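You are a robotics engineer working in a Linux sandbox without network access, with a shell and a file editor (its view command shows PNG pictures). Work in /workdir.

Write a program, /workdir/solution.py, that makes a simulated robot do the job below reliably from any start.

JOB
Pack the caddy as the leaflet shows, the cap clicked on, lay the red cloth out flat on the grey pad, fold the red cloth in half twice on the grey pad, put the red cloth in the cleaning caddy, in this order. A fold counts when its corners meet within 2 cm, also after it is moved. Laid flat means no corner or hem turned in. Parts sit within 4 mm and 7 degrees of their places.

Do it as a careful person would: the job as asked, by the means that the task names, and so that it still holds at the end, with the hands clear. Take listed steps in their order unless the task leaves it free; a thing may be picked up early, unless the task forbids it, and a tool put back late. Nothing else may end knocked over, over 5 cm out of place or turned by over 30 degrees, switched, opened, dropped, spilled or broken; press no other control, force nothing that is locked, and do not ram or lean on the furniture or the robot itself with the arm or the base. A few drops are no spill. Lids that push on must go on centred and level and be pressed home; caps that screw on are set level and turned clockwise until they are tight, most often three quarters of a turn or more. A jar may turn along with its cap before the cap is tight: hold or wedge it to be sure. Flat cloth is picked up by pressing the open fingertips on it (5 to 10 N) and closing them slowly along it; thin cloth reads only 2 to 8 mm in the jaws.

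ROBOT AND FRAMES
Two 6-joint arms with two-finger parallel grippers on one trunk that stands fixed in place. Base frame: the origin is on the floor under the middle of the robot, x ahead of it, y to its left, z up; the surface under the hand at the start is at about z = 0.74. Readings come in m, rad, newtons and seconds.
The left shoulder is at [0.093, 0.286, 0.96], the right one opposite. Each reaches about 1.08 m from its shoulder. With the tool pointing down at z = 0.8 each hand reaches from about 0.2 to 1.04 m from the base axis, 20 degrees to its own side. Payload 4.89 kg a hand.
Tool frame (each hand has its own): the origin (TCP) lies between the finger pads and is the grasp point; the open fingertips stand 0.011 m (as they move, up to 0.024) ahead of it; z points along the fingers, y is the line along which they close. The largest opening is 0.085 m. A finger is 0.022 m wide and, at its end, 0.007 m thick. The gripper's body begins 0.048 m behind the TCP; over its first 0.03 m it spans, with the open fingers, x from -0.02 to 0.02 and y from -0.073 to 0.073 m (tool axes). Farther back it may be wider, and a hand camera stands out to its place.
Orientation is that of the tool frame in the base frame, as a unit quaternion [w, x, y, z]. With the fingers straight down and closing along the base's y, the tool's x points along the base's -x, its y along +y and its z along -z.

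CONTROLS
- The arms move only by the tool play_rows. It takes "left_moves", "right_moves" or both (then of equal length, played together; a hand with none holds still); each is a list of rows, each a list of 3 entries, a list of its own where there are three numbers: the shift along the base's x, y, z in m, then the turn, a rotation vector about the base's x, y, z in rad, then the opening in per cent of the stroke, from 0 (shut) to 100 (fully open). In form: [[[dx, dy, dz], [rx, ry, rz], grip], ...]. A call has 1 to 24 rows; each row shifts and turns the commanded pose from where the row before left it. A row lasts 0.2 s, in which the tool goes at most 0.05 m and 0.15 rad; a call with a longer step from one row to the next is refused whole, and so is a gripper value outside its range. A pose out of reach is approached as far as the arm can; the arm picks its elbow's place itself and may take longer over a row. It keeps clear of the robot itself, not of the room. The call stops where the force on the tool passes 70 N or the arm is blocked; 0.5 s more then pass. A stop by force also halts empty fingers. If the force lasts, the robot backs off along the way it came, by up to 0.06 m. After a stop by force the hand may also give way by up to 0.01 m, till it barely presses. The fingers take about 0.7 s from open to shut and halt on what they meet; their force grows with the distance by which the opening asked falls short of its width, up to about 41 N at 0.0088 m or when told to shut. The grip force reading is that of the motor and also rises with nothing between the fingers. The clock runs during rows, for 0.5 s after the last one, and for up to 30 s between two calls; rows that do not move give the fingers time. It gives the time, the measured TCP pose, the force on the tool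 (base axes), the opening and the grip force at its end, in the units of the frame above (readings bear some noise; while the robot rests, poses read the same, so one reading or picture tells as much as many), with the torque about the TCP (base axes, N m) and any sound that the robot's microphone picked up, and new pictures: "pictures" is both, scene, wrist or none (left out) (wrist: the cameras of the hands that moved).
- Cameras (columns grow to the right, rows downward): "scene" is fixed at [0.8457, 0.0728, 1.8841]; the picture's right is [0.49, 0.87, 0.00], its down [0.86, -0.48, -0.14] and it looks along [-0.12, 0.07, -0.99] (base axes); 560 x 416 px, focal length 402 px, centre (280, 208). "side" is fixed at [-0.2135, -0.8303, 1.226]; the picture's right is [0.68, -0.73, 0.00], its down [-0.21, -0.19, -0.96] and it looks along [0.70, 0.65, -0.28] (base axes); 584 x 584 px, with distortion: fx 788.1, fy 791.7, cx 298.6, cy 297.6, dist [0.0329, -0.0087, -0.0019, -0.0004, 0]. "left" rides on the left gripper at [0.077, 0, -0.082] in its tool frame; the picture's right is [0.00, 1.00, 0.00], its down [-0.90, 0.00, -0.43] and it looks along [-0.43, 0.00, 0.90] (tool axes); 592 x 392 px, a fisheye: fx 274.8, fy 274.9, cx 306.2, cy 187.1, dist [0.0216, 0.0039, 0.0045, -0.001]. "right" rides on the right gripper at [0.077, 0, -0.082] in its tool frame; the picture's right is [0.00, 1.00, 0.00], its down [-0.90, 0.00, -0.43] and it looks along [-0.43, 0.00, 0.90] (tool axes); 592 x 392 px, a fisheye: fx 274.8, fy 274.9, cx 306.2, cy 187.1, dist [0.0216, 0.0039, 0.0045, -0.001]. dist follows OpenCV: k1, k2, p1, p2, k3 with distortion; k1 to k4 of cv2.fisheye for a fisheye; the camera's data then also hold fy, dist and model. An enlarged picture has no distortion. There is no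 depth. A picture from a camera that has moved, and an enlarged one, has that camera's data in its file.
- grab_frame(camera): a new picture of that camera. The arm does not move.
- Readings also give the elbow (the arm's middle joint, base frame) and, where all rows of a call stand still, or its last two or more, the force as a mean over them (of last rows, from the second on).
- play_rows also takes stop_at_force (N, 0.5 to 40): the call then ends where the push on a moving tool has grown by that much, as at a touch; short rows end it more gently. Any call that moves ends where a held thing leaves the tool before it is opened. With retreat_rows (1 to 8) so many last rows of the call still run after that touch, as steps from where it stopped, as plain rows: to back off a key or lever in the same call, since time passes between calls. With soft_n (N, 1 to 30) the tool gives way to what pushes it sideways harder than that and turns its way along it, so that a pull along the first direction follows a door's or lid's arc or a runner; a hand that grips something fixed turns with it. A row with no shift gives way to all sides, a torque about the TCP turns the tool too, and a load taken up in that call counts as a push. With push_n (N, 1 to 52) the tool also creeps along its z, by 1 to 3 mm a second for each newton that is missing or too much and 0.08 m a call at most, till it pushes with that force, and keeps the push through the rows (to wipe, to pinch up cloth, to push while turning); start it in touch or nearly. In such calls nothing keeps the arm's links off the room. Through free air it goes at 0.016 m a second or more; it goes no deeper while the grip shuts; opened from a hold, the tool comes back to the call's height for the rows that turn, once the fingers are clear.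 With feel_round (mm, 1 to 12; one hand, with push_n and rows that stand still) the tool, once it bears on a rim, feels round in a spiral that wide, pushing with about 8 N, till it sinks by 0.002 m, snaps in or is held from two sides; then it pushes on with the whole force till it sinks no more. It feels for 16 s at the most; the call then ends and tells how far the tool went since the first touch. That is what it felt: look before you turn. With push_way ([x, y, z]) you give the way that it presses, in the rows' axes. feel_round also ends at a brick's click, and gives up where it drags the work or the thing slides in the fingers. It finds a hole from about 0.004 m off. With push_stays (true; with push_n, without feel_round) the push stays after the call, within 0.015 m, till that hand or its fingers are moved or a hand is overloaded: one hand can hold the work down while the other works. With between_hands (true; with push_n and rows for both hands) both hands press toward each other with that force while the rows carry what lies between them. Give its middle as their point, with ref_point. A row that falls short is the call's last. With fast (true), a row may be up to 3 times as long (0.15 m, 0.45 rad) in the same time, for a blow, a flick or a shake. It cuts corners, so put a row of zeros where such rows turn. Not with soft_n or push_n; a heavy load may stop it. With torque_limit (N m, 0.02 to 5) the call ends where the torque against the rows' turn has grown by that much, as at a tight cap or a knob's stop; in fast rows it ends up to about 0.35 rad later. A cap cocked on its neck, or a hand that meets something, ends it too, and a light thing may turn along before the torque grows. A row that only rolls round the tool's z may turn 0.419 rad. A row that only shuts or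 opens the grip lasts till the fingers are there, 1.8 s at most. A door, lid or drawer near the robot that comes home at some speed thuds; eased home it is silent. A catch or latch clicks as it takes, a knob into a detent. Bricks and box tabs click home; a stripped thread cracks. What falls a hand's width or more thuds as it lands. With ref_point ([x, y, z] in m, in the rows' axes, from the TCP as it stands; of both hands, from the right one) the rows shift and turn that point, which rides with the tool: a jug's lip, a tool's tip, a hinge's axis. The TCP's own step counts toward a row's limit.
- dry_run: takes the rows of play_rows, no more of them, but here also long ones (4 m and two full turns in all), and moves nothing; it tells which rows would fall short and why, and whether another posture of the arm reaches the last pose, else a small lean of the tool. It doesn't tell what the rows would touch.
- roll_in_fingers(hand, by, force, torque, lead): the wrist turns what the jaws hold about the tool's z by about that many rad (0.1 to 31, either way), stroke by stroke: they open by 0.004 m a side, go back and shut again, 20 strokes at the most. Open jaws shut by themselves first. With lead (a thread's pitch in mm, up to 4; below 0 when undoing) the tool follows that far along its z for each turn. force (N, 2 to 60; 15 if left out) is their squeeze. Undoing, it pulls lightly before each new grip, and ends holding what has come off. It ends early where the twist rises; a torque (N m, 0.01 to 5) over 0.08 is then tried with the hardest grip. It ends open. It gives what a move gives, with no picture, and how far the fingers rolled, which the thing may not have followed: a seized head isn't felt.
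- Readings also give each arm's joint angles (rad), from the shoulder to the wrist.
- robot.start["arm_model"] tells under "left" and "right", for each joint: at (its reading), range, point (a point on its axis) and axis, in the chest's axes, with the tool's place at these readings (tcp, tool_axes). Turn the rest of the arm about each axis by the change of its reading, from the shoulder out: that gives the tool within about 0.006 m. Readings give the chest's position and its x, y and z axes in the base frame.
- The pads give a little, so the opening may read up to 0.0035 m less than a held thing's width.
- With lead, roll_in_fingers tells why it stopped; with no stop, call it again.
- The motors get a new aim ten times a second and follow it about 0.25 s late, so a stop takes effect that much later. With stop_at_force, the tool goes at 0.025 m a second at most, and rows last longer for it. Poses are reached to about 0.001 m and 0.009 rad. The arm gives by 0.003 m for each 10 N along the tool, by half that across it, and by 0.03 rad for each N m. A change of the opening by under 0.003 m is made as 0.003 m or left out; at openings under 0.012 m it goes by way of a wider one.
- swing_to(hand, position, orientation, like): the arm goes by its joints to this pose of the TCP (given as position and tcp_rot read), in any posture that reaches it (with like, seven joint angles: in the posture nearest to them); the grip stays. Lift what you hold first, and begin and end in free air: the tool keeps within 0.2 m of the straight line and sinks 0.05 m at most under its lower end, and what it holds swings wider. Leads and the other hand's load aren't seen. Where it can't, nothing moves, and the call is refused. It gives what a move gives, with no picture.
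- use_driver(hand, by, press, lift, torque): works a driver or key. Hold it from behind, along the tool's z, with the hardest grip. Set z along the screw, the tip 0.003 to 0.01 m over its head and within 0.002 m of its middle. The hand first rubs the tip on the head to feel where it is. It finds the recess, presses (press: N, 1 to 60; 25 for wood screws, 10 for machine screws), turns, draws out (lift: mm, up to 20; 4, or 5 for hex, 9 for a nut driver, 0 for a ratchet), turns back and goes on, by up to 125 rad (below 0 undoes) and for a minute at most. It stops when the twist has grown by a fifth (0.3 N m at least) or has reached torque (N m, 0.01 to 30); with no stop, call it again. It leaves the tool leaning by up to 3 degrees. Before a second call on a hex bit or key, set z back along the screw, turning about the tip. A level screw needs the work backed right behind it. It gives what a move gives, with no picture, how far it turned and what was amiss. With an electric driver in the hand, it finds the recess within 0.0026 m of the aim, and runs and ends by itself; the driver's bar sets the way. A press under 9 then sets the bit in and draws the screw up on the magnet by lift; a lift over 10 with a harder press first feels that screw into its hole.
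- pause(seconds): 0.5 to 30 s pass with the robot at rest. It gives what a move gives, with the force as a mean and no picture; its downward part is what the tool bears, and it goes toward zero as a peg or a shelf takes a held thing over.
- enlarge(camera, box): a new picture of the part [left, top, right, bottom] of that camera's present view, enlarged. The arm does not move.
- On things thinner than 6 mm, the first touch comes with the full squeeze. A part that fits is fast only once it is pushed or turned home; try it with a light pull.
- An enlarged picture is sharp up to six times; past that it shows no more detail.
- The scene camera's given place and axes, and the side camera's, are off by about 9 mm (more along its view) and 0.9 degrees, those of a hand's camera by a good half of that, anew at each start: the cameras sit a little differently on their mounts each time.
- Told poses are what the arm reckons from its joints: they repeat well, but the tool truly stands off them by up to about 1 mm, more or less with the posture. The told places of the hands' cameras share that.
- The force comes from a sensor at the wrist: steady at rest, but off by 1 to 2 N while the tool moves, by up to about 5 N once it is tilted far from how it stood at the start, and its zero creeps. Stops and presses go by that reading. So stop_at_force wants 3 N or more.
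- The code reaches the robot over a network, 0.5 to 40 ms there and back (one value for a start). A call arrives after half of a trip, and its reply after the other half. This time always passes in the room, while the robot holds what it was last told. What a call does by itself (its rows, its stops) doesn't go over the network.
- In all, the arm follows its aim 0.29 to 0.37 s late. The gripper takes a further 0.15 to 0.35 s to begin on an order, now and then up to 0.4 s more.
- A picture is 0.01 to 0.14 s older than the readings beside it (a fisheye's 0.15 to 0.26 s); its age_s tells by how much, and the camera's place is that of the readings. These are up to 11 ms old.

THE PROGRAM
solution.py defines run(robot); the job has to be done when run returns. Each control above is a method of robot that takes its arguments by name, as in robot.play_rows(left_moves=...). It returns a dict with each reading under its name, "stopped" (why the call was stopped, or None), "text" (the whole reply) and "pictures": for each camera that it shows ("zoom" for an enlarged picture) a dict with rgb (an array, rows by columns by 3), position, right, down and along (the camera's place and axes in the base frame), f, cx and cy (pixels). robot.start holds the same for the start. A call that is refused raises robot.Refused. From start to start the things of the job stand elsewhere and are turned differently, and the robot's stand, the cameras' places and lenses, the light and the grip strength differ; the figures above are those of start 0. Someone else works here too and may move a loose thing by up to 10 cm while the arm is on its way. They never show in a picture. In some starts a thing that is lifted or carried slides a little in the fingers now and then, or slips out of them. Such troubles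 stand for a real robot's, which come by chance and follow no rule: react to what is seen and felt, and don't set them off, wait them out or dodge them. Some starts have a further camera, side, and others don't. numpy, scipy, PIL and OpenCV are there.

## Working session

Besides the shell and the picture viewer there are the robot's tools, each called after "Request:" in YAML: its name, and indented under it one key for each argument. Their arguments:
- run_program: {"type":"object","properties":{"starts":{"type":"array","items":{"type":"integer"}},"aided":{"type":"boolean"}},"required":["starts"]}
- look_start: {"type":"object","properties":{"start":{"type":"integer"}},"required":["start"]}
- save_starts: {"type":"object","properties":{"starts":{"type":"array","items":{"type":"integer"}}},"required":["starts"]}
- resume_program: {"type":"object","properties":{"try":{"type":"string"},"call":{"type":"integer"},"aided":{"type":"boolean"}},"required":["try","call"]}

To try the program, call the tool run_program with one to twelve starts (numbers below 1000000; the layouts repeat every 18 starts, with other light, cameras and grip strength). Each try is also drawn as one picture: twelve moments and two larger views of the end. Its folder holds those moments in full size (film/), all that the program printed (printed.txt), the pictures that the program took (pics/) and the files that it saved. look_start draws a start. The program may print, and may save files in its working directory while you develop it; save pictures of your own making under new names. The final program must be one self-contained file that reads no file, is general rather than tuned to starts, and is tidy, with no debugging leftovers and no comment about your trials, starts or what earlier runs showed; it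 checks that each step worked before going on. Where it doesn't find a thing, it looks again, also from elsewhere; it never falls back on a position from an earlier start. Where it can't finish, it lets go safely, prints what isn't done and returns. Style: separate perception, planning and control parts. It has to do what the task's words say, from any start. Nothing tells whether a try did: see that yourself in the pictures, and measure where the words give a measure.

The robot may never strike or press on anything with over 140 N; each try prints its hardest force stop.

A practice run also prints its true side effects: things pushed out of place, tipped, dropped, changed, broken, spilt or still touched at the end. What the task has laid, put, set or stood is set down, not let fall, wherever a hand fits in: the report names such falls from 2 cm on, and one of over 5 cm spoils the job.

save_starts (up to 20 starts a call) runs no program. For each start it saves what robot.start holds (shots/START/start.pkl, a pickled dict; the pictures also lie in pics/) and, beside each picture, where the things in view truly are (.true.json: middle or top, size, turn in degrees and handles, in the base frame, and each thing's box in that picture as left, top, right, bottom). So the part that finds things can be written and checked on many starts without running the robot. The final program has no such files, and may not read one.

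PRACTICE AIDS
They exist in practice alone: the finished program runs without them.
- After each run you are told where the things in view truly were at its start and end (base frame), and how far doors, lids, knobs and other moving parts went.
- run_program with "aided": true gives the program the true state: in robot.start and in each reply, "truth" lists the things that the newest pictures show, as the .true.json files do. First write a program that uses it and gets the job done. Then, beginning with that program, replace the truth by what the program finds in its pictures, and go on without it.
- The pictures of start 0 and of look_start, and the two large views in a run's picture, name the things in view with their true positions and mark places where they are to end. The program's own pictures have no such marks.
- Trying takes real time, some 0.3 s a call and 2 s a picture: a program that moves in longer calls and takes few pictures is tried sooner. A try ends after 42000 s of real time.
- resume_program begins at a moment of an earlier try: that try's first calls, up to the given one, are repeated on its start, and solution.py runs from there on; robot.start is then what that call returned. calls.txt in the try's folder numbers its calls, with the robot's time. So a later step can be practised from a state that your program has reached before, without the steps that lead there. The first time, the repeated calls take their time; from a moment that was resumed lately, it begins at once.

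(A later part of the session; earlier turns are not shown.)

View /workdir/runs/043_start39/film.png

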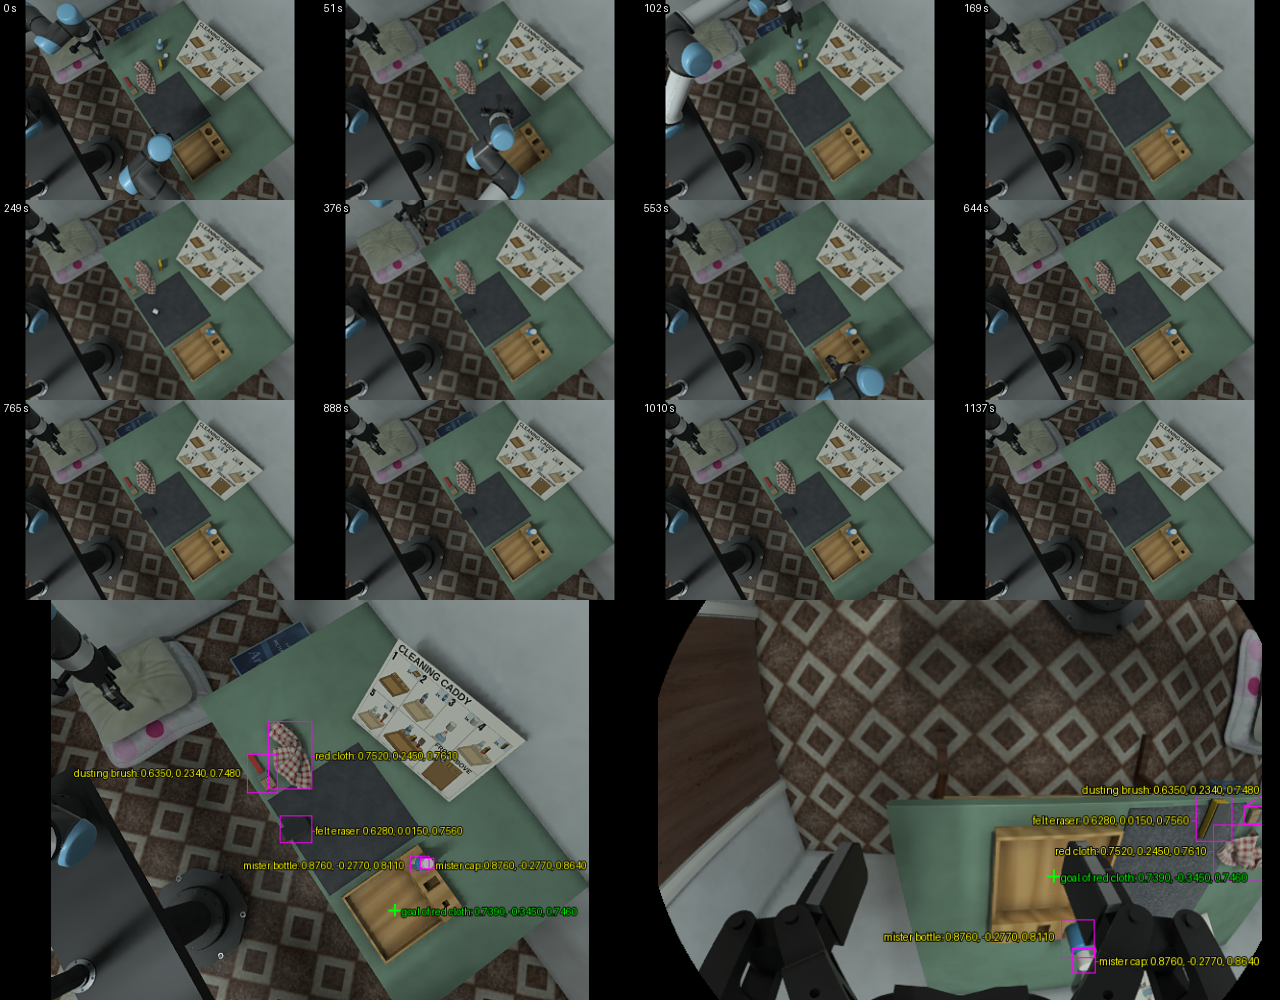

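```bash
cd /workdir/dev; cat src/00_head.py src/35_parts.py
```

```text
"""Pack the cleaning caddy, then spread, fold and stow the red cloth."""

import copy
import functools
import heapq
import itertools
import math

import cv2
import numpy as np
from scipy import ndimage
from scipy.spatial import ConvexHull
from scipy.spatial.distance import cdist
from scipy.spatial.transform import Rotation

HANDS = ("left", "right")
STROKE = 0.085
UP = np.array([0.0, 0.0, 1.0])


class Trouble(Exception):
    """A step cannot go on as planned."""


class Stopped(Trouble):
    """The robot ended a motion early."""
# ======================================================================================
# Perception: the loose parts
# ======================================================================================

# The doubt about a part's pose: on a level top, propped on something, and between the fingers.
RESTING = (0.01, 0.01, 0.0, 0.0, 0.0, 0.3)
PROPPED = (0.01, 0.01, 0.01, 0.25, 0.25, 0.25)
GRIPPED = (0.004, 0.001, 0.004, 0.01, 0.1, 0.01)


def lathe(*profile):
    """Corners of a solid of revolution about z, from pairs of radius and height."""
    angles = np.arange(32) * math.pi / 16
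    return [[r * math.cos(a), r * math.sin(a), z] for r, z in profile for a in angles]


class Piece:
    """A convex piece of a part, of one colour; joined names the faces that others cover."""

    def __init__(self, corners, colour, tint=None, joined=(), label=(1.0, 1.0)):
        hull = ConvexHull(corners)
        self.corners, self.colour, self.tint, self.label = hull.points, colour, tint, label
        self.faces = hull.equations
        self.planes = np.unique(hull.equations.round(7), axis=0)
        self.bare = ~(self.faces[:, :3] @ np.reshape(joined, (-1, 3)).T > 0.999).any(1)
        self.face, slot = np.divmod(np.arange(3 * len(self.faces)), 3)
        self.neighbour = hull.neighbors[self.face, slot]
        self.apex, self.a, self.b = (hull.points[hull.simplices[self.face, (slot + k) % 3]]
                                     for k in range(3))

    def entry(self, eye, rays):
        """How far each ray runs from the eye to this piece; infinity where it misses."""
        height = self.planes[:, :3] @ eye + self.planes[:, 3]
        slope = rays @ self.planes[:, :3].T
        slope[np.abs(slope) < 1e-9] = 1e-9
        reach = -height / slope
        enters = np.where(slope < 0, reach, 0.0).max(1)
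        return np.where(enters < np.where(slope > 0, reach, np.inf).min(1), enters, np.inf)

    def outline(self, eye):
        """Edges round the faces that show from the eye."""
        shown = self.bare & (self.faces[:, :3] @ eye + self.faces[:, 3] > 0)
        rim = np.flatnonzero(shown[self.face] & ~shown[self.neighbour])
        lengths = np.linalg.norm(self.b[rim] - self.a[rim], axis=1)
        counts = np.ceil(lengths / 0.003).astype(int)
        share = np.concatenate([[]] + [(np.arange(n) + 0.5) / n for n in counts])[:, None]
        a, b, apex = (np.repeat(v[rim], counts, axis=0) for v in (self.a, self.b, self.apex))
        along = (b - a) / np.repeat(lengths, counts)[:, None]
        out = (a - apex) - along * ((a - apex) * along).sum(1, keepdims=True)
        points = a + share * (b - a)
        edges = Edges(points, along, out / np.linalg.norm(out, axis=1, keepdims=True), self.tint)
        return edges.only(~self.labelled(points))

    def labelled(self, points):
        return (points[:, 2] > self.label[0]) & (points[:, 2] < self.label[1])


class Part:
    """A loose part; its frame lies in its middle, and z points up when it is in its place.

    rests lists the part's axes that can point up as it lies or stands, the wanted one first;
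    grips lists (point, closing axis, width, squeeze) for the fingers; twins lists the turns that
    leave it as it is, or is None for a round part."""

    def __init__(self, name, pieces, rests, grips, twins):
        self.name, self.pieces, self.grips = name, pieces, grips
        self.round = twins is None
        self.twins = [turn(UP * k * math.pi / 12) for k in range(24)] if self.round else twins
        self.corners = np.vstack([p.corners for p in pieces])
        self.size = np.ptp(self.corners, axis=0)
        self.rests = [turn(unit(np.cross(up, UP) + [1e-9, 0, 0]) * math.acos(up[2])) for up in rests]
        self.key = pieces[0].colour
        grid = np.stack(np.meshgrid(*[np.linspace(-s / 2 + 0.006, s / 2 - 0.006, max(2, int(s / 0.011)))
                                      for s in self.size]), -1).reshape(-1, 3)
        depth = np.max([-(grid @ p.planes[:, :3].T + p.planes[:, 3]).max(1) for p in pieces], axis=0)
        self.balls = np.column_stack([grid, np.full(len(grid), 0.007)])[depth > -0.003]

    def resting(self, R, point, level):
        """The pose in which the part, turned by R, rests on this level over the point."""
        return Pose(at_height(point, level - (self.corners @ R[2]).min()), R)

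    def lowest(self, pose):
        return pose.p[2] + (self.corners @ pose.R[2]).min()

    def boxes(self, pose):
        return [Box(pose @ Pose((p.corners.min(0) + p.corners.max(0)) / 2),
                    np.ptp(p.corners, axis=0), self.round) for p in self.pieces]

    def nearest_twin(self, pose, like):
        """The pose that looks like the first and is turned most like the second."""
        if self.round:
            tilt = np.cross(like.R[:, 2], pose.R[:, 2])
            angle = math.atan2(np.linalg.norm(tilt), like.R[:, 2] @ pose.R[:, 2])
            return Pose(pose.p, turn(unit(tilt + 1e-9 * like.R[:, 0]) * angle) @ like.R)
        return Pose(pose.p, max((pose.R @ t for t in self.twins),
                                key=lambda R: np.trace(R.T @ like.R)))

    def offset(self, pose, other):
        """How far (m, rad) the part is from one pose to the other."""
        return (np.linalg.norm(pose.p - other.p),
                np.linalg.norm(turn_between(self.nearest_twin(pose, other).R, other.R)))

    def balls_at(self, pose):
        return np.column_stack([pose.apply(self.balls[:, :3]), self.balls[:, 3]])

    def first_hits(self, eye, rays):
        """The piece that each ray meets first (-1 for none), and how far away."""
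        reach = np.array([p.entry(eye, rays) for p in self.pieces])
        return np.where(np.isfinite(reach.min(0)), reach.argmin(0), -1), reach.min(0)

    def edges(self, eye):
        edges = Edges()
        for piece in self.pieces:
            if piece.tint is None:
                continue
            outline = piece.outline(eye)
            if not len(outline.points):
                continue
            away = outline.points - eye
            distance = np.linalg.norm(away, axis=1)
            rays = away / distance[:, None]
            _, reach = self.first_hits(eye, rays)
            aside = np.cross(rays, outline.along)
            aside *= (np.sign((aside * outline.outward).sum(1))
                      / (np.linalg.norm(aside, axis=1) + 1e-9))[:, None]
            behind, _ = self.first_hits(eye, away + 0.0015 * aside)
            alike = np.array([p.colour == piece.colour for p in self.pieces] + [False])[behind]
            edges += outline.only((reach > distance - 0.001) & ~alike)
        return edges


BOTTLE = Part("mister bottle",
              [Piece(lathe((0.021, -0.063), (0.021, 0.0242), (0.0177, 0.0298), (0.012, 0.0366)),
                     "blue", BLUISH, [UP], label=(-0.033, 0.018)),
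               Piece(lathe((0.011, 0.0366), (0.011, 0.0488)), "white", WHITISH, [-UP]),
               Piece(lathe((0.0067, 0.0488), (0.0067, 0.063)), "white", WHITISH, [-UP])],
              [(0, 0, 1), (1, 0, 0)], [((0, 0, 0.012), (0, 1, 0), 0.042, 0.008)], None)
CAP = Part("mister cap", [Piece(lathe((0.0145, -0.016), (0.0145, 0.016)), "white", WHITISH)],
           [(0, 0, 1), (1, 0, 0)], [((0, 0, 0.002), (0, 1, 0), 0.029, 0.006)], None)
ERASER = Part("felt eraser",
              [Piece(brick((-0.0082, 0.0082), (-0.0225, 0.0225), (-0.0425, 0.0425)), "yellow",
                     YELLOWISH, [(1, 0, 0), (-1, 0, 0)])]
              + [Piece(brick((s * 0.0082, s * 0.0123), (-0.0225, 0.0225), (-0.0425, 0.0425)), "dark")
                 for s in (1, -1)],
              [(0, 0, 1), (0, 1, 0), (1, 0, 0)],
              [((0, 0, 0.026), (1, 0, 0), 0.025, 0.014), ((0, 0, 0.026), (0, 1, 0), 0.045, 0.02)],
              [np.diag(d) for d in ((1, 1, 1), (-1, -1, 1), (1, -1, -1), (-1, 1, -1))])
BRUSH = Part("dusting brush",
             [Piece(brick((-0.008, 0.008), (-0.008, 0.008), (-0.0675, 0.0115)), "red", REDDISH, [UP]),
              Piece(brick((-0.019, 0.019), (-0.008, 0.008), (0.0115, 0.031)), "grey"),
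              Piece(brick((-0.018, 0.018), (-0.007, 0.007), (0.031, 0.0685)), "wood", WOODEN, [-UP])],
             [(0, 1, 0), (1, 0, 0)],
             [((0, 0, 0.02), (1, 0, 0), 0.038, 0.008), ((0, 0, 0.02), (0, 1, 0), 0.016, 0.008)],
             [np.diag(d) for d in ((1, 1, 1), (-1, -1, 1))])
PARTS = (BOTTLE, CAP, ERASER, BRUSH)


class Patch:
    """A sparse grid of a view's pixels round a point, against which poses of a part are scored."""

    def __init__(self, view, point, radius, count=44):
        half = radius / view.pixel_size(point)
        steps = np.linspace(-half, half, count)
        grid = np.round(view.project(point) + np.stack(np.meshgrid(steps, steps), -1)).astype(int)
        self.shape, self.view = grid.shape[:2], view
        self.pixels = np.clip(grid.reshape(-1, 2), 0, view.lens.size - 1)
        self.rays = view.rays(grid.reshape(-1, 2))
        self.seen = view.shows(view.pose.p + self.rays * np.linalg.norm(point - view.pose.p))

    def mask(self, colour):
        return getattr(self.view.colours, colour)[self.pixels[:, 1], self.pixels[:, 0]] & self.seen

    def paint(self, part, pose):
        """For each pixel, the piece of the part that should show there; -1 for none, -2 for a label."""
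        eye, rays = pose.inverse().apply(self.view.pose.p), self.rays @ pose.R
        pieces, reach = part.first_hits(eye, rays)
        first = np.flatnonzero(pieces == 0)
        pieces[first[part.pieces[0].labelled(eye + rays[first] * reach[first, None])]] = -2
        return pieces

    def likeness(self, part, pose):
        """0 to 1: how well the colours bear out the part at this pose."""
        pieces = self.paint(part, pose)
        shown = (pieces >= 0) & self.seen
        key = self.mask(part.key)
        if ((pieces == 0) & self.seen).sum() < 4:
            return 0.0
        near = ndimage.binary_dilation((pieces != -1).reshape(self.shape), iterations=4).ravel()
        stray = (key & near & (pieces == -1)).sum()
        right = sum((self.mask("grey" if p.colour in ("white", "dark") else p.colour)
                     & (pieces == i)).sum() for i, p in enumerate(part.pieces))
        own = (key & (pieces == 0)).sum() / (((pieces == 0) & self.seen).sum() + stray)
        in_view = min(1.0, 3.0 * shown.sum() / (pieces >= 0).sum())
        return in_view * (0.5 * own + 0.5 * right / (shown.sum() + stray))


def colour_blobs(view, colour, outline):
    """Middles (pixels) of the patches of one colour that lie over the table, largest first."""
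    least, bridge = {"white": (0.015, 0.0), "red": (0.009, 0.0), "blue": (0.004, 0.05),
                     "yellow": (0.003, 0.004)}[colour]
    level = TABLE_HEIGHT + 0.02
    pixel = view.pixel_size(view.on_level(view.lens.size / 2.0, level))
    mask = getattr(view.colours, colour).astype(np.uint8)
    mask = cv2.morphologyEx(mask, cv2.MORPH_OPEN, np.ones((max(2, int(least / pixel)),) * 2))
    labels, count = ndimage.label(cv2.dilate(mask, np.ones((1 + int(bridge / pixel),) * 2)))
    blobs = []
    for index, window in enumerate(ndimage.find_objects(labels), 1):
        rows, columns = np.nonzero((labels[window] == index) & (mask[window] > 0))
        middle = np.array([columns.mean() + window[1].start, rows.mean() + window[0].start])
        point = view.on_level(middle, level)
        area = len(rows) * view.pixel_size(point) ** 2
        if 1.2e-4 < area < 8e-3 and view.shows([point])[0] and within(outline, point, 0.02):
            blobs.append((area, middle))
    return [middle for _, middle in sorted(blobs, key=lambda b: -b[0])]


def refine_part(part, pose, views, doubt=RESTING, reaches=(0.01, 0.005, 0.0025, 0.0015)):
    """The pose near this one that fits the views best, and a score for it (0 to 1)."""
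    pose, share = fit_pose(part, pose, views, doubt, reaches)
    patches = [Patch(view, pose.p, 0.6 * part.size.max() + 0.012) for view in views]
    return pose, 0.6 * max(patch.likeness(part, pose) for patch in patches) + 0.4 * share


def spot_part(part, view, outline, level_at, doubt=RESTING):
    """The pose of the part, near a resting one, that fits the view best, and its score (0 to 1)."""
    best = (None, 0.0)
    for middle in colour_blobs(view, part.key, outline)[:8]:
        guesses = []
        for number, rest in enumerate(part.rests):
            anchor = view.on_level(middle, part.resting(rest, UP, TABLE_HEIGHT).p[2])
            level = level_at(anchor)
            patch = Patch(view, anchor, part.size.max() * (0.9 if part is BRUSH else 0.75) + 0.01, 36)
            half_turn = part is ERASER or part is CAP
            yaws = [0.0] if part.round and not number else np.arange(0, 6.28 / (1 + half_turn), 0.3927)
            for yaw in yaws:
                pose = part.resting(turn(UP * yaw) @ rest, anchor, level)
                drawn = patch.pixels[patch.paint(part, pose) == 0]
                if len(drawn):
                    pose = pose.shifted(view.on_level(middle, pose.p[2])
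                                        - view.on_level(drawn.mean(0), pose.p[2]))
                    guesses.append((patch.likeness(part, pose) - 0.04 * number, number, pose))
        for likeness, number, pose in sorted(guesses, key=lambda g: -g[0])[:5]:
            if likeness > 0.3:
                pose, score = refine_part(part, pose, [view], doubt)
                if within(outline, pose.p):
                    best = max(best, (pose, score - 0.04 * number), key=lambda b: b[1])
        if best[1] > 0.8:
            break
    return best


def hollowness(view, cap):
    """How much darker the middle of the cap's end that faces the camera is than that end's rim."""
    end = np.array([0.0, 0.0, math.copysign(0.016, cap.R[:, 2] @ (view.pose.p - cap.p))])
    rim, *inner = (view.sample(view.project(cap.apply(Edges.ring(end, r, BRIGHT).points))[None],
                               view.colours.level) for r in (0.0128, 0.008, 0.004))
    return math.log(np.median(rim) / np.percentile(inner, 20))
```

```bash
cd /workdir/dev; cat src/80_fold.py src/90_job.py
```

```text
# ======================================================================================
# Control: spreading, folding and stowing the cloth
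# ======================================================================================

PINCH_FORCE = 7.0
# Least openings of the shut jaws with one layer of cloth pinched up between them, and with two.
ONE_LAYER, TWO_LAYERS = 0.0017, 0.0031


class Pincher:
    """Takes hold of cloth, carries it and lets it go."""

    def __init__(self, rig, room, survey):
        self.rig, self.room, self.survey = rig, room, survey
        self.planner = self.sheet = None

    def inspect(self):
        """Looks at the cloth and at what stands round it, with the hands out of the way."""
        self.sheet = self.survey.cloth()
        self.planner = ClothPlanner(self.rig.arms, self.room)
        inspected(self, self.sheet)  #D
        return self.sheet

    def holding(self, hand):
        return self.rig.asked[hand] == 0.0 and 0.0012 < self.rig.gap(hand) < 0.03

    def follow(self, steps, gaps=None, **options):
        """Takes the hands through a list of holds; returns the last."""
        path = self.planner.path(steps, 0.0 if gaps is None else gaps)
        self.rig.move(path, None if gaps is None else dict.fromkeys(path, gaps), **options)
        return steps[-1]

    def carry(self, steps, **options):
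        """The same with the cloth in the fingers."""
        holds = self.follow(steps, **options)
        if not all(map(self.holding, holds)):
            raise Trouble("the cloth has slipped from the fingers")
        return holds

    def press(self, hand, force):
        """Lowers the hand from just over the cloth till it pushes on it."""
        rig = self.rig
        idle = rig.force(hand)[2]
        for _ in range(3):
            rig.grip({hand: rig.asked[hand]}, rows=6, push_n=force, push_way=[0, 0, -1])
            if rig.force(hand)[2] - idle > 0.65 * force:
                break
        log("  press", hand, balance(rig, hand))  #D

    def pinch(self, holds, least=ONE_LAYER):
        """Presses the open fingertips on the cloth, shuts them along it and lifts it a little."""
        rig, empty, lifted = self.rig, list(holds), {}
        for hand in sorted(holds, key=lambda h: -holds[h].p[0]):
            rig.travel(hand, holds[hand].opened().pose(PINCH_GAP).raised(PINCH_HOVER), PINCH_GAP)
        for gap in PINCH_GAP + np.array([0.0, 0.006, 0.012]):
            for hand in empty:
                pose = holds[hand].opened().pose(gap)
                if gap > PINCH_GAP:
                    rig.move({hand: pose.raised(PINCH_HOVER)}, {hand: gap}, step=0.01)
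                rig.move({hand: pose.raised(0.006)}, step=0.01, stop_at_force=5.0)
                self.press(hand, PINCH_FORCE)
            self.gather({hand: holds[hand] for hand in empty}, gap)
            lifted.update({h: holds[h].at(Hold.of(rig.pose(h)).p + 0.018 * UP) for h in empty})
            try:
                rig.move({h: lifted[h].pose() for h in empty}, step=0.005)
            except Stopped:
                rig.rest()
            pinched(rig, holds)  #D
            empty = [hand for hand in holds if rig.gap(hand) < least]
            if not empty:
                return lifted
        raise Trouble("the fingers did not catch the cloth")

    def gather(self, holds, gap):
        """Shuts the pressed fingers slowly, rubbing a little; they rise as they grow longer."""
        rig, parts = self.rig, np.minimum(np.arange(1, 14) / 10, 1.0)
        gaps = np.where(gap * (1 - parts) > 0.012, gap * (1 - parts), 0.0)
        rise = finger_reach(0.0) - finger_reach(gap) - 0.0008
        rig.play({h: [rig.pose(h).shifted(t * (hold.draw * hold.line + rise * UP)
                                          + 0.0006 * (i % 2) * heading(hold.yaw)) for i, t in enumerate(parts)]
                  for h, hold in holds.items()}, dict.fromkeys(holds, gaps))

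    def unpinch(self, holds, widest=PINCH_GAP):
        """Opens the fingers on the cloth as they were shut, which smooths the pinch out, and lifts them."""
        for gap in np.arange(widest, 0.013, -0.008):
            opened = {h: hold.toward(hold.opened(), gap / PINCH_GAP) for h, hold in holds.items()}
            if self.planner.allows(opened, gap):
                break
        self.follow([holds] + course(holds, opened, 7), np.maximum(gap * np.minimum(np.arange(2, 10) / 7, 1.0), 0.012))
        self.withdraw(opened)

    def withdraw(self, holds):
        """Lifts the empty hands; the robot may take the end of their push for a loss, and stop."""
        gap = max(self.rig.asked[hand] for hand in holds)
        try:
            self.follow([shifted(holds, PINCH_HOVER * UP)], [gap])
        except Stopped:
            self.follow([shifted(holds, PINCH_HOVER * UP)], [gap])

    def free_hands(self):
        """Frees the hands after trouble; cloth that hangs from one of them is laid on the pad."""
        rig, pad = self.rig, self.room.pad
        holder = next((hand for hand in HANDS if self.holding(hand)
                       and rig.pose(hand).p[2] > pad.p[2] + 0.07), None)
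        for hand in HANDS:
            if hand != holder and not rig.parked(hand):
                rig.grip({hand: max(rig.gap(hand), 0.03)})
                rig.move({hand: rig.arms[hand].drawn_in(rig.pose(hand).raised(0.05))})
                rig.park(hand)
        if holder:
            try:
                self.follow(self.planner.trailing({holder: Hold.of(rig.pose(holder))}))
            finally:
                self.unpinch({holder: Hold.of(rig.pose(holder))})


class Spreader(Pincher):
    """Lays the cloth flat on the pad."""

    def __init__(self, rig, room, survey):
        super().__init__(rig, room, survey)
        self.opener, self.lifts_left = Opener(), 50

    def lay_flat(self):
        """Lifts the cloth and lays it down again till it lies flat on the pad; returns its Quad."""
        pad = self.room.pad
        while self.lifts_left:
            self.lifts_left -= 1
            sheet = self.inspect()
            quad = Quad(sheet) if sheet.share > 0.9 else None
            try:
                if not quad or quad.flaw(0):
                    if not any(map(self.open_out, self.opener.grabs(sheet, quad))):
                        raise Trouble("the hands cannot reach the cloth")
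                elif np.abs(pad.inverse().apply(quad.corners)[:, :2]).max() > Pad.SIDE / 2 - 0.002:
                    self.slide(quad, int(np.argmax(np.array(quad.outs) @ (pad.p - quad.middle))))
                else:
                    return quad
            except Trouble as trouble:
                log("TROUBLE", trouble)  #D
                print("Trying again, as %s." % trouble)
                self.free_hands()
        raise Trouble("the cloth does not lie flat")

    def open_out(self, grab):
        """Lifts the cloth by a grab and lays it down again; tells whether the hands could reach it."""
        alone = len(grab.places) == 1
        carry = self.planner.hauling(grab) if alone else self.planner.spreading(grab)
        if carry is None:
            return False
        planned(self, carry)  #D
        holds = self.pinch(carry.start)
        if alone:
            holds = self.carry(self.planner.trailing(holds))
            self.opener.note(holds, [])
            self.unpinch(holds)
        else:
            span = self.stretch(carry, holds)
            self.opener.note(carry.end, [hand for hand in HANDS if self.rig.gap(hand) > TWO_LAYERS + 0.0004])
            self.lay_out(grab, carry, span)
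        return True

    def stretch(self, carry, holds):
        """Takes the pinched cloth aloft and draws it taut; returns how far apart the hands then are."""
        rig = self.rig
        span = min(np.linalg.norm(holds["left"].p - holds["right"].p) - 0.002, 0.26)
        holds = self.carry(course(holds, carry.aloft(spanned(carry.end, span)), 20, 0.5))
        if not 0.22 < span < 0.25:
            rig.rest()
            apart = course(holds, spanned(holds, 0.42), int((0.42 - span) / 0.005))
            self.carry([holds] + list(itertools.takewhile(self.planner.allows, apart)), stop_at_force=3.0)
            span = np.linalg.norm(Hold.of(rig.pose("left")).p - Hold.of(rig.pose("right")).p) - 0.003
        hung(rig, span)  #D
        return span

    def lay_out(self, grab, carry, span):
        """Trails the hanging cloth over the pad and lets it go: a bundle well inside, a sheet past the edge."""
        end = shifted(spanned(carry.end, span), max(span / 2 - 0.15, 0.0) * self.room.pad.R[:, 1])
        hang = 0.252 + min(grab.unseen / 3, 0.06)
        high, touching, trailing = carry.aloft(end), carry.aloft(end, hang), carry.hanging(end, 0.2, hang - 0.035)
        low = self.carry(course(high, touching, 4) + course(touching, trailing, 7)
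                         + course(trailing, shifted(end, 0.012 * UP), 13))
        middle = self.survey.cloth_middle()
        behind = 0.0 if middle is None else (middle_of(low) - middle) @ carry.way
        log("  extent %.3f" % behind, grab.drape)  #D
        if grab.drape and behind > 0.105:
            self.unpinch(self.carry(course(low, self.planner.beyond_brink(end, 0.035), 7)))
            self.slide(Quad(self.inspect()), 0)
        elif behind < 0.05:
            back = shifted(end, -0.08 * carry.way)
            self.unpinch(self.carry(course(low, shifted(back, 0.03 * UP), 6) + [back]))
        else:
            self.unpinch(self.carry(course(low, end, 2)))

    def slide(self, quad, edge):
        """Draws the cloth by this edge to the pad's middle, under the shut fingertips."""
        rig, steps = self.rig, self.planner.sliding(quad, edge)
        for hand, pose in self.planner.poses(shifted(steps[0], PINCH_HOVER * UP)).items():
            rig.travel(hand, pose, 0.0)
        self.follow(course(shifted(steps[0], PINCH_HOVER * UP), shifted(steps[0], 0.005 * UP), 3))
        for hand in HANDS:
            self.press(hand, 4.0)
        depth = {h: (Hold.of(rig.pose(h)).p[2] - steps[0][h].p[2]) * UP for h in HANDS}
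        steps = [{h: hold.shifted(depth[h]) for h, hold in holds.items()} for holds in steps]
        self.withdraw(self.follow(steps + steps[-1:]))


class Folder(Spreader):
    """Folds the flat cloth and stows it, and looks at it after each step."""

    def fold_once(self, quad):
        """Folds the flat cloth in half; returns its Quad."""
        carry = self.plan_fold(quad, False)
        self.opener = Opener(favoured=-carry.way)
        self.lay_folded(carry, self.pinch(carry.start), *P["rel1"])
        return self.check_fold(1)

    def fold_again(self, quad):
        """Folds the doubled cloth in half; returns its Quad, and to which side of the spine its corners lie."""
        carry = self.plan_fold(quad, True)
        lead = max(HANDS, key=lambda hand: carry.start[hand].p @ quad.outs[0])
        self.lay_folded(carry, self.pinch_doubled(carry, lead), *P["rel2"])
        self.opener = Opener(corner=carry.end[other_hand(lead)].p - 0.12 * carry.way - 0.02 * inward(carry.end)[other_hand(lead)])
        return self.check_fold(2), -SIDES[lead]

    def plan_fold(self, quad, doubled):
        carry = self.planner.folding(quad, doubled)
        if carry is None:
            raise Trouble("the hands cannot reach the cloth's middle line")
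        planned(self, carry)  #D
        return carry

    def pinch_doubled(self, carry, lead):
        """One hand raises a ridge from the spine; the other takes that ridge by both of its layers."""
        rig, holds, second = self.rig, carry.start, other_hand(lead)
        way = inward(holds)[lead]
        nip = holds[second].shifted(0.016 * UP).pose()
        rig.travel(second, rig.arms[second].drawn_in(nip.shifted(0.05 * UP + 0.04 * way)), 0.06)
        self.pinch({lead: holds[lead]}, TWO_LAYERS)
        for height, inset in ((0.07, 0.012), (0.083, 0.018), (0.096, 0.026)):
            rig.move({lead: holds[lead].shifted(height * UP + inset * way).pose()}, step=0.008)
            rig.move({second: [nip.raised(0.04), nip]}, step=0.01)
            if self.survey.hollow_under(second):
                break
            rig.move({second: nip.shifted(0.04 * UP + 0.02 * way)}, step=0.01)
        else:
            raise Trouble("the doubled cloth does not rise in a ridge")
        rig.grip({second: 0.0})
        level = self.follow([shifted(carry.level(), 0.07 * UP)], step=0.008)
        pinched(rig, holds)  #D
        if min(map(rig.gap, holds)) < TWO_LAYERS - 0.0003:
            raise Trouble("the fingers did not catch both layers")
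        return level

    def lay_folded(self, carry, holds, ahead, rise):
        """Lays the cloth down folded, and draws the fingers off its spine."""
        holds = self.carry(self.planner.doubling(carry, holds))
        shot(self.rig, "down", middle_of(holds) - 0.05 * carry.way)  #D
        self.rig.grip(dict.fromkeys(holds, 0.022))
        self.withdraw(self.follow(course(holds, shifted(holds, ahead * carry.way + rise * UP), 6), [0.022] * 6))

    def check_fold(self, folds):
        quad = Quad(self.inspect())
        log("FOLD", folds, quad.flaw(folds), corner_spread(self.rig)); checkpoint(self.rig, "fold%d" % folds)  #D
        if quad.flaw(folds):
            raise Trouble("the fold is not neat: " + quad.flaw(folds))
        return quad

    def stow(self, quad, open_side):
        """Lays the folded cloth in the caddy's tray; its corners lie to the left (1) or right (-1) of its spine."""
        room, carry = self.room, self.planner.stowing(quad, open_side)
        holds = self.carry(self.planner.ferrying(carry, self.bunch(carry.start["right"])))
        shot(self.rig, "ferry", self.rig.pose("right").p - 0.08 * UP)  #D
        self.survey.track_caddy(Box(Pose(holds["right"].p - 0.08 * UP), (0.2, 0.2, 0.18), is_round=True))
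        self.planner, self.opener = ClothPlanner(self.rig.arms, room), Opener()
        carry = self.planner.stowing(quad, open_side)
        self.carry(self.planner.bedding(carry, holds))
        shot(self.rig, "down", self.room.caddy.apply(Caddy.TRAY_MIDDLE))  #D
        self.unbunch(carry.way)
        self.check_stowed()
        self.even_out(carry.way, open_side)
        shot(self.rig, "even", self.room.caddy.apply(Caddy.TRAY_MIDDLE))  #D
        self.check_stowed()
        log("STOWED", corner_spread(self.rig)); checkpoint(self.rig, "stowed")  #D

    def bunch(self, hold):
        """Straddles the folded cloth from its spine and shuts the fingers, so that all layers arch up in them."""
        rig, straddling = self.rig, functools.partial(self.planner.straddling, hold)
        wide = straddling(STRADDLE_GAP)
        rig.travel("right", wide.raised(PINCH_HOVER), STRADDLE_GAP)
        rig.move({"right": wide.raised(0.005)}, step=0.01, stop_at_force=5.0)
        self.press("right", 9.0)
        sunk, gaps = rig.pose("right").p[2] - wide.p[2], np.linspace(STRADDLE_GAP, 0.016, 17)[1:]
        rig.play({"right": [straddling(gap).raised(sunk - 0.0003) for gap in gaps]}, {"right": gaps})
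        rig.play({"right": [straddling(0.009).raised(sunk)] * 8}, {"right": 0.0})
        pinched(rig, ["right"])  #D
        if rig.gap("right") < 2 * TWO_LAYERS:
            raise Trouble("the fingers did not catch all layers")
        return {"right": Hold.of(rig.pose("right"))}

    def unbunch(self, way):
        """Opens the fingers in the tray as they were shut, and presses down what is left of the arch."""
        self.press("right", 3.0)
        holds, parts = {"right": Hold.of(self.rig.pose("right"))}, np.arange(1, 13) / 12
        self.withdraw(self.follow([shifted(holds, 0.022 * t * way) for t in parts], 0.009 + 0.056 * parts))
        self.stroke(holds["right"].p + 0.02 * way, -0.003 * way)

    def stroke(self, point, run):
        """Presses the shut fingertips lightly on the folded cloth and draws its top layer along."""
        holds = self.planner.stroking(point, run)
        over = shifted(holds, PINCH_HOVER * UP)
        self.rig.travel("right", self.planner.poses(over)["right"], 0.0)
        self.follow(course(over, shifted(holds, 0.008 * UP), 4))
        self.press("right", 3.0)
        holds = {"right": Hold.of(self.rig.pose("right"))}
        self.withdraw(self.follow(course(holds, shifted(holds, run), 6) + [shifted(holds, run)]))

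    def even_out(self, way, open_side):
        """The top layer lags when the cloth is carried; strokes it from the spine till it shows at the hem."""
        quad = Quad(self.sheet)
        way = max(quad.outs, key=way.dot)
        side = open_side * np.cross(UP, way)
        corner = max(quad.corners, key=(side - way).dot)
        hem, point = corner - 0.03 * side, corner + 0.05 * way - 0.035 * side
        log("  EVEN start", corner_spread(self.rig))  #D
        for run in (0.018, 0.008, 0.008):
            self.stroke(point, -run * way)
            gained = self.inspect().reach(hem, -way) - quad.sheet.reach(hem, -way)
            log("  EVEN gained %.1f" % (1000 * gained), corner_spread(self.rig))  #D
            if gained > 0.0025:
                break
        if 0.011 < gained < 0.03:
            self.stroke(point - 0.015 * way, (gained - 0.004) * way)

    def check_stowed(self):
        sheet = self.inspect()
        if np.abs(self.room.caddy.inverse().apply(sheet.outline) - Caddy.TRAY_MIDDLE)[:, :2].max() > 0.118:
            raise Trouble("the cloth does not lie inside the tray")
        if not 0.2 < sheet.share < 0.3 or Quad(sheet).blunt.max() > 0.024:
            raise Trouble("the cloth has come out of its folds")
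# ======================================================================================
# The job
# ======================================================================================

class Job:
    """Takes the steps in their order, and keeps the list of what is still to do."""

    CLOTH_STEPS = ["lay the cloth flat", "fold it once", "fold it again", "put it in the caddy"]

    def __init__(self, robot):
        room = Room()
        self.rig = Rig(robot, room)
        self.survey = Survey(self.rig, room)
        self.packer = Packer(self.rig, room, self.survey)
        self.folder = Folder(self.rig, room, self.survey)
        self.to_do = ["pack the " + part.name for part in PARTS] + self.CLOTH_STEPS

    def work(self):
        self.survey.begin()
        checkpoint(self.rig, "begin")  #D
        for part in PARTS:
            self.survey.overview()
            self.packer.pack(part)
            self.to_do.pop(0)
            checkpoint(self.rig, part.name.split()[-1])  #D
        for _ in range(7):
            self.to_do = list(self.CLOTH_STEPS)
            try:
                return self.see_to_cloth()
            except Trouble as trouble:
                print("Starting afresh with the cloth, as %s." % trouble)
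                log("TROUBLE afresh", trouble)  #D
                self.folder.free_hands()
        raise Trouble("the cloth does not come out right")

    def see_to_cloth(self):
        quad = self.folder.lay_flat()
        checkpoint(self.rig, "flat")  #D
        self.to_do.pop(0)
        quad = self.folder.fold_once(quad)
        self.to_do.pop(0)
        quad, open_side = self.folder.fold_again(quad)
        self.to_do.pop(0)
        self.folder.stow(quad, open_side)
        self.to_do.pop(0)

    def let_go(self):
        """Sets down what the hands hold and takes them clear, as far as that can be done."""
        worker = self.packer if len(self.to_do) > len(self.CLOTH_STEPS) else self.folder
        for step in (worker.free_hands, self.rig.park):
            try:
                step()
            except Trouble as trouble:
                print("While letting go: %s." % trouble)


def run(robot):
    debug_start(robot)  #D
    job = Job(robot)
    try:
        job.work()
    except Trouble as trouble:
        log("GIVING UP", trouble)  #D
        print("Giving up, as %s." % trouble)
        job.let_go()
    except Exception: log(traceback.format_exc())  #D
    print("Not done: %s." % ", ".join(job.to_do) if job.to_do else "The job is done.")
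```

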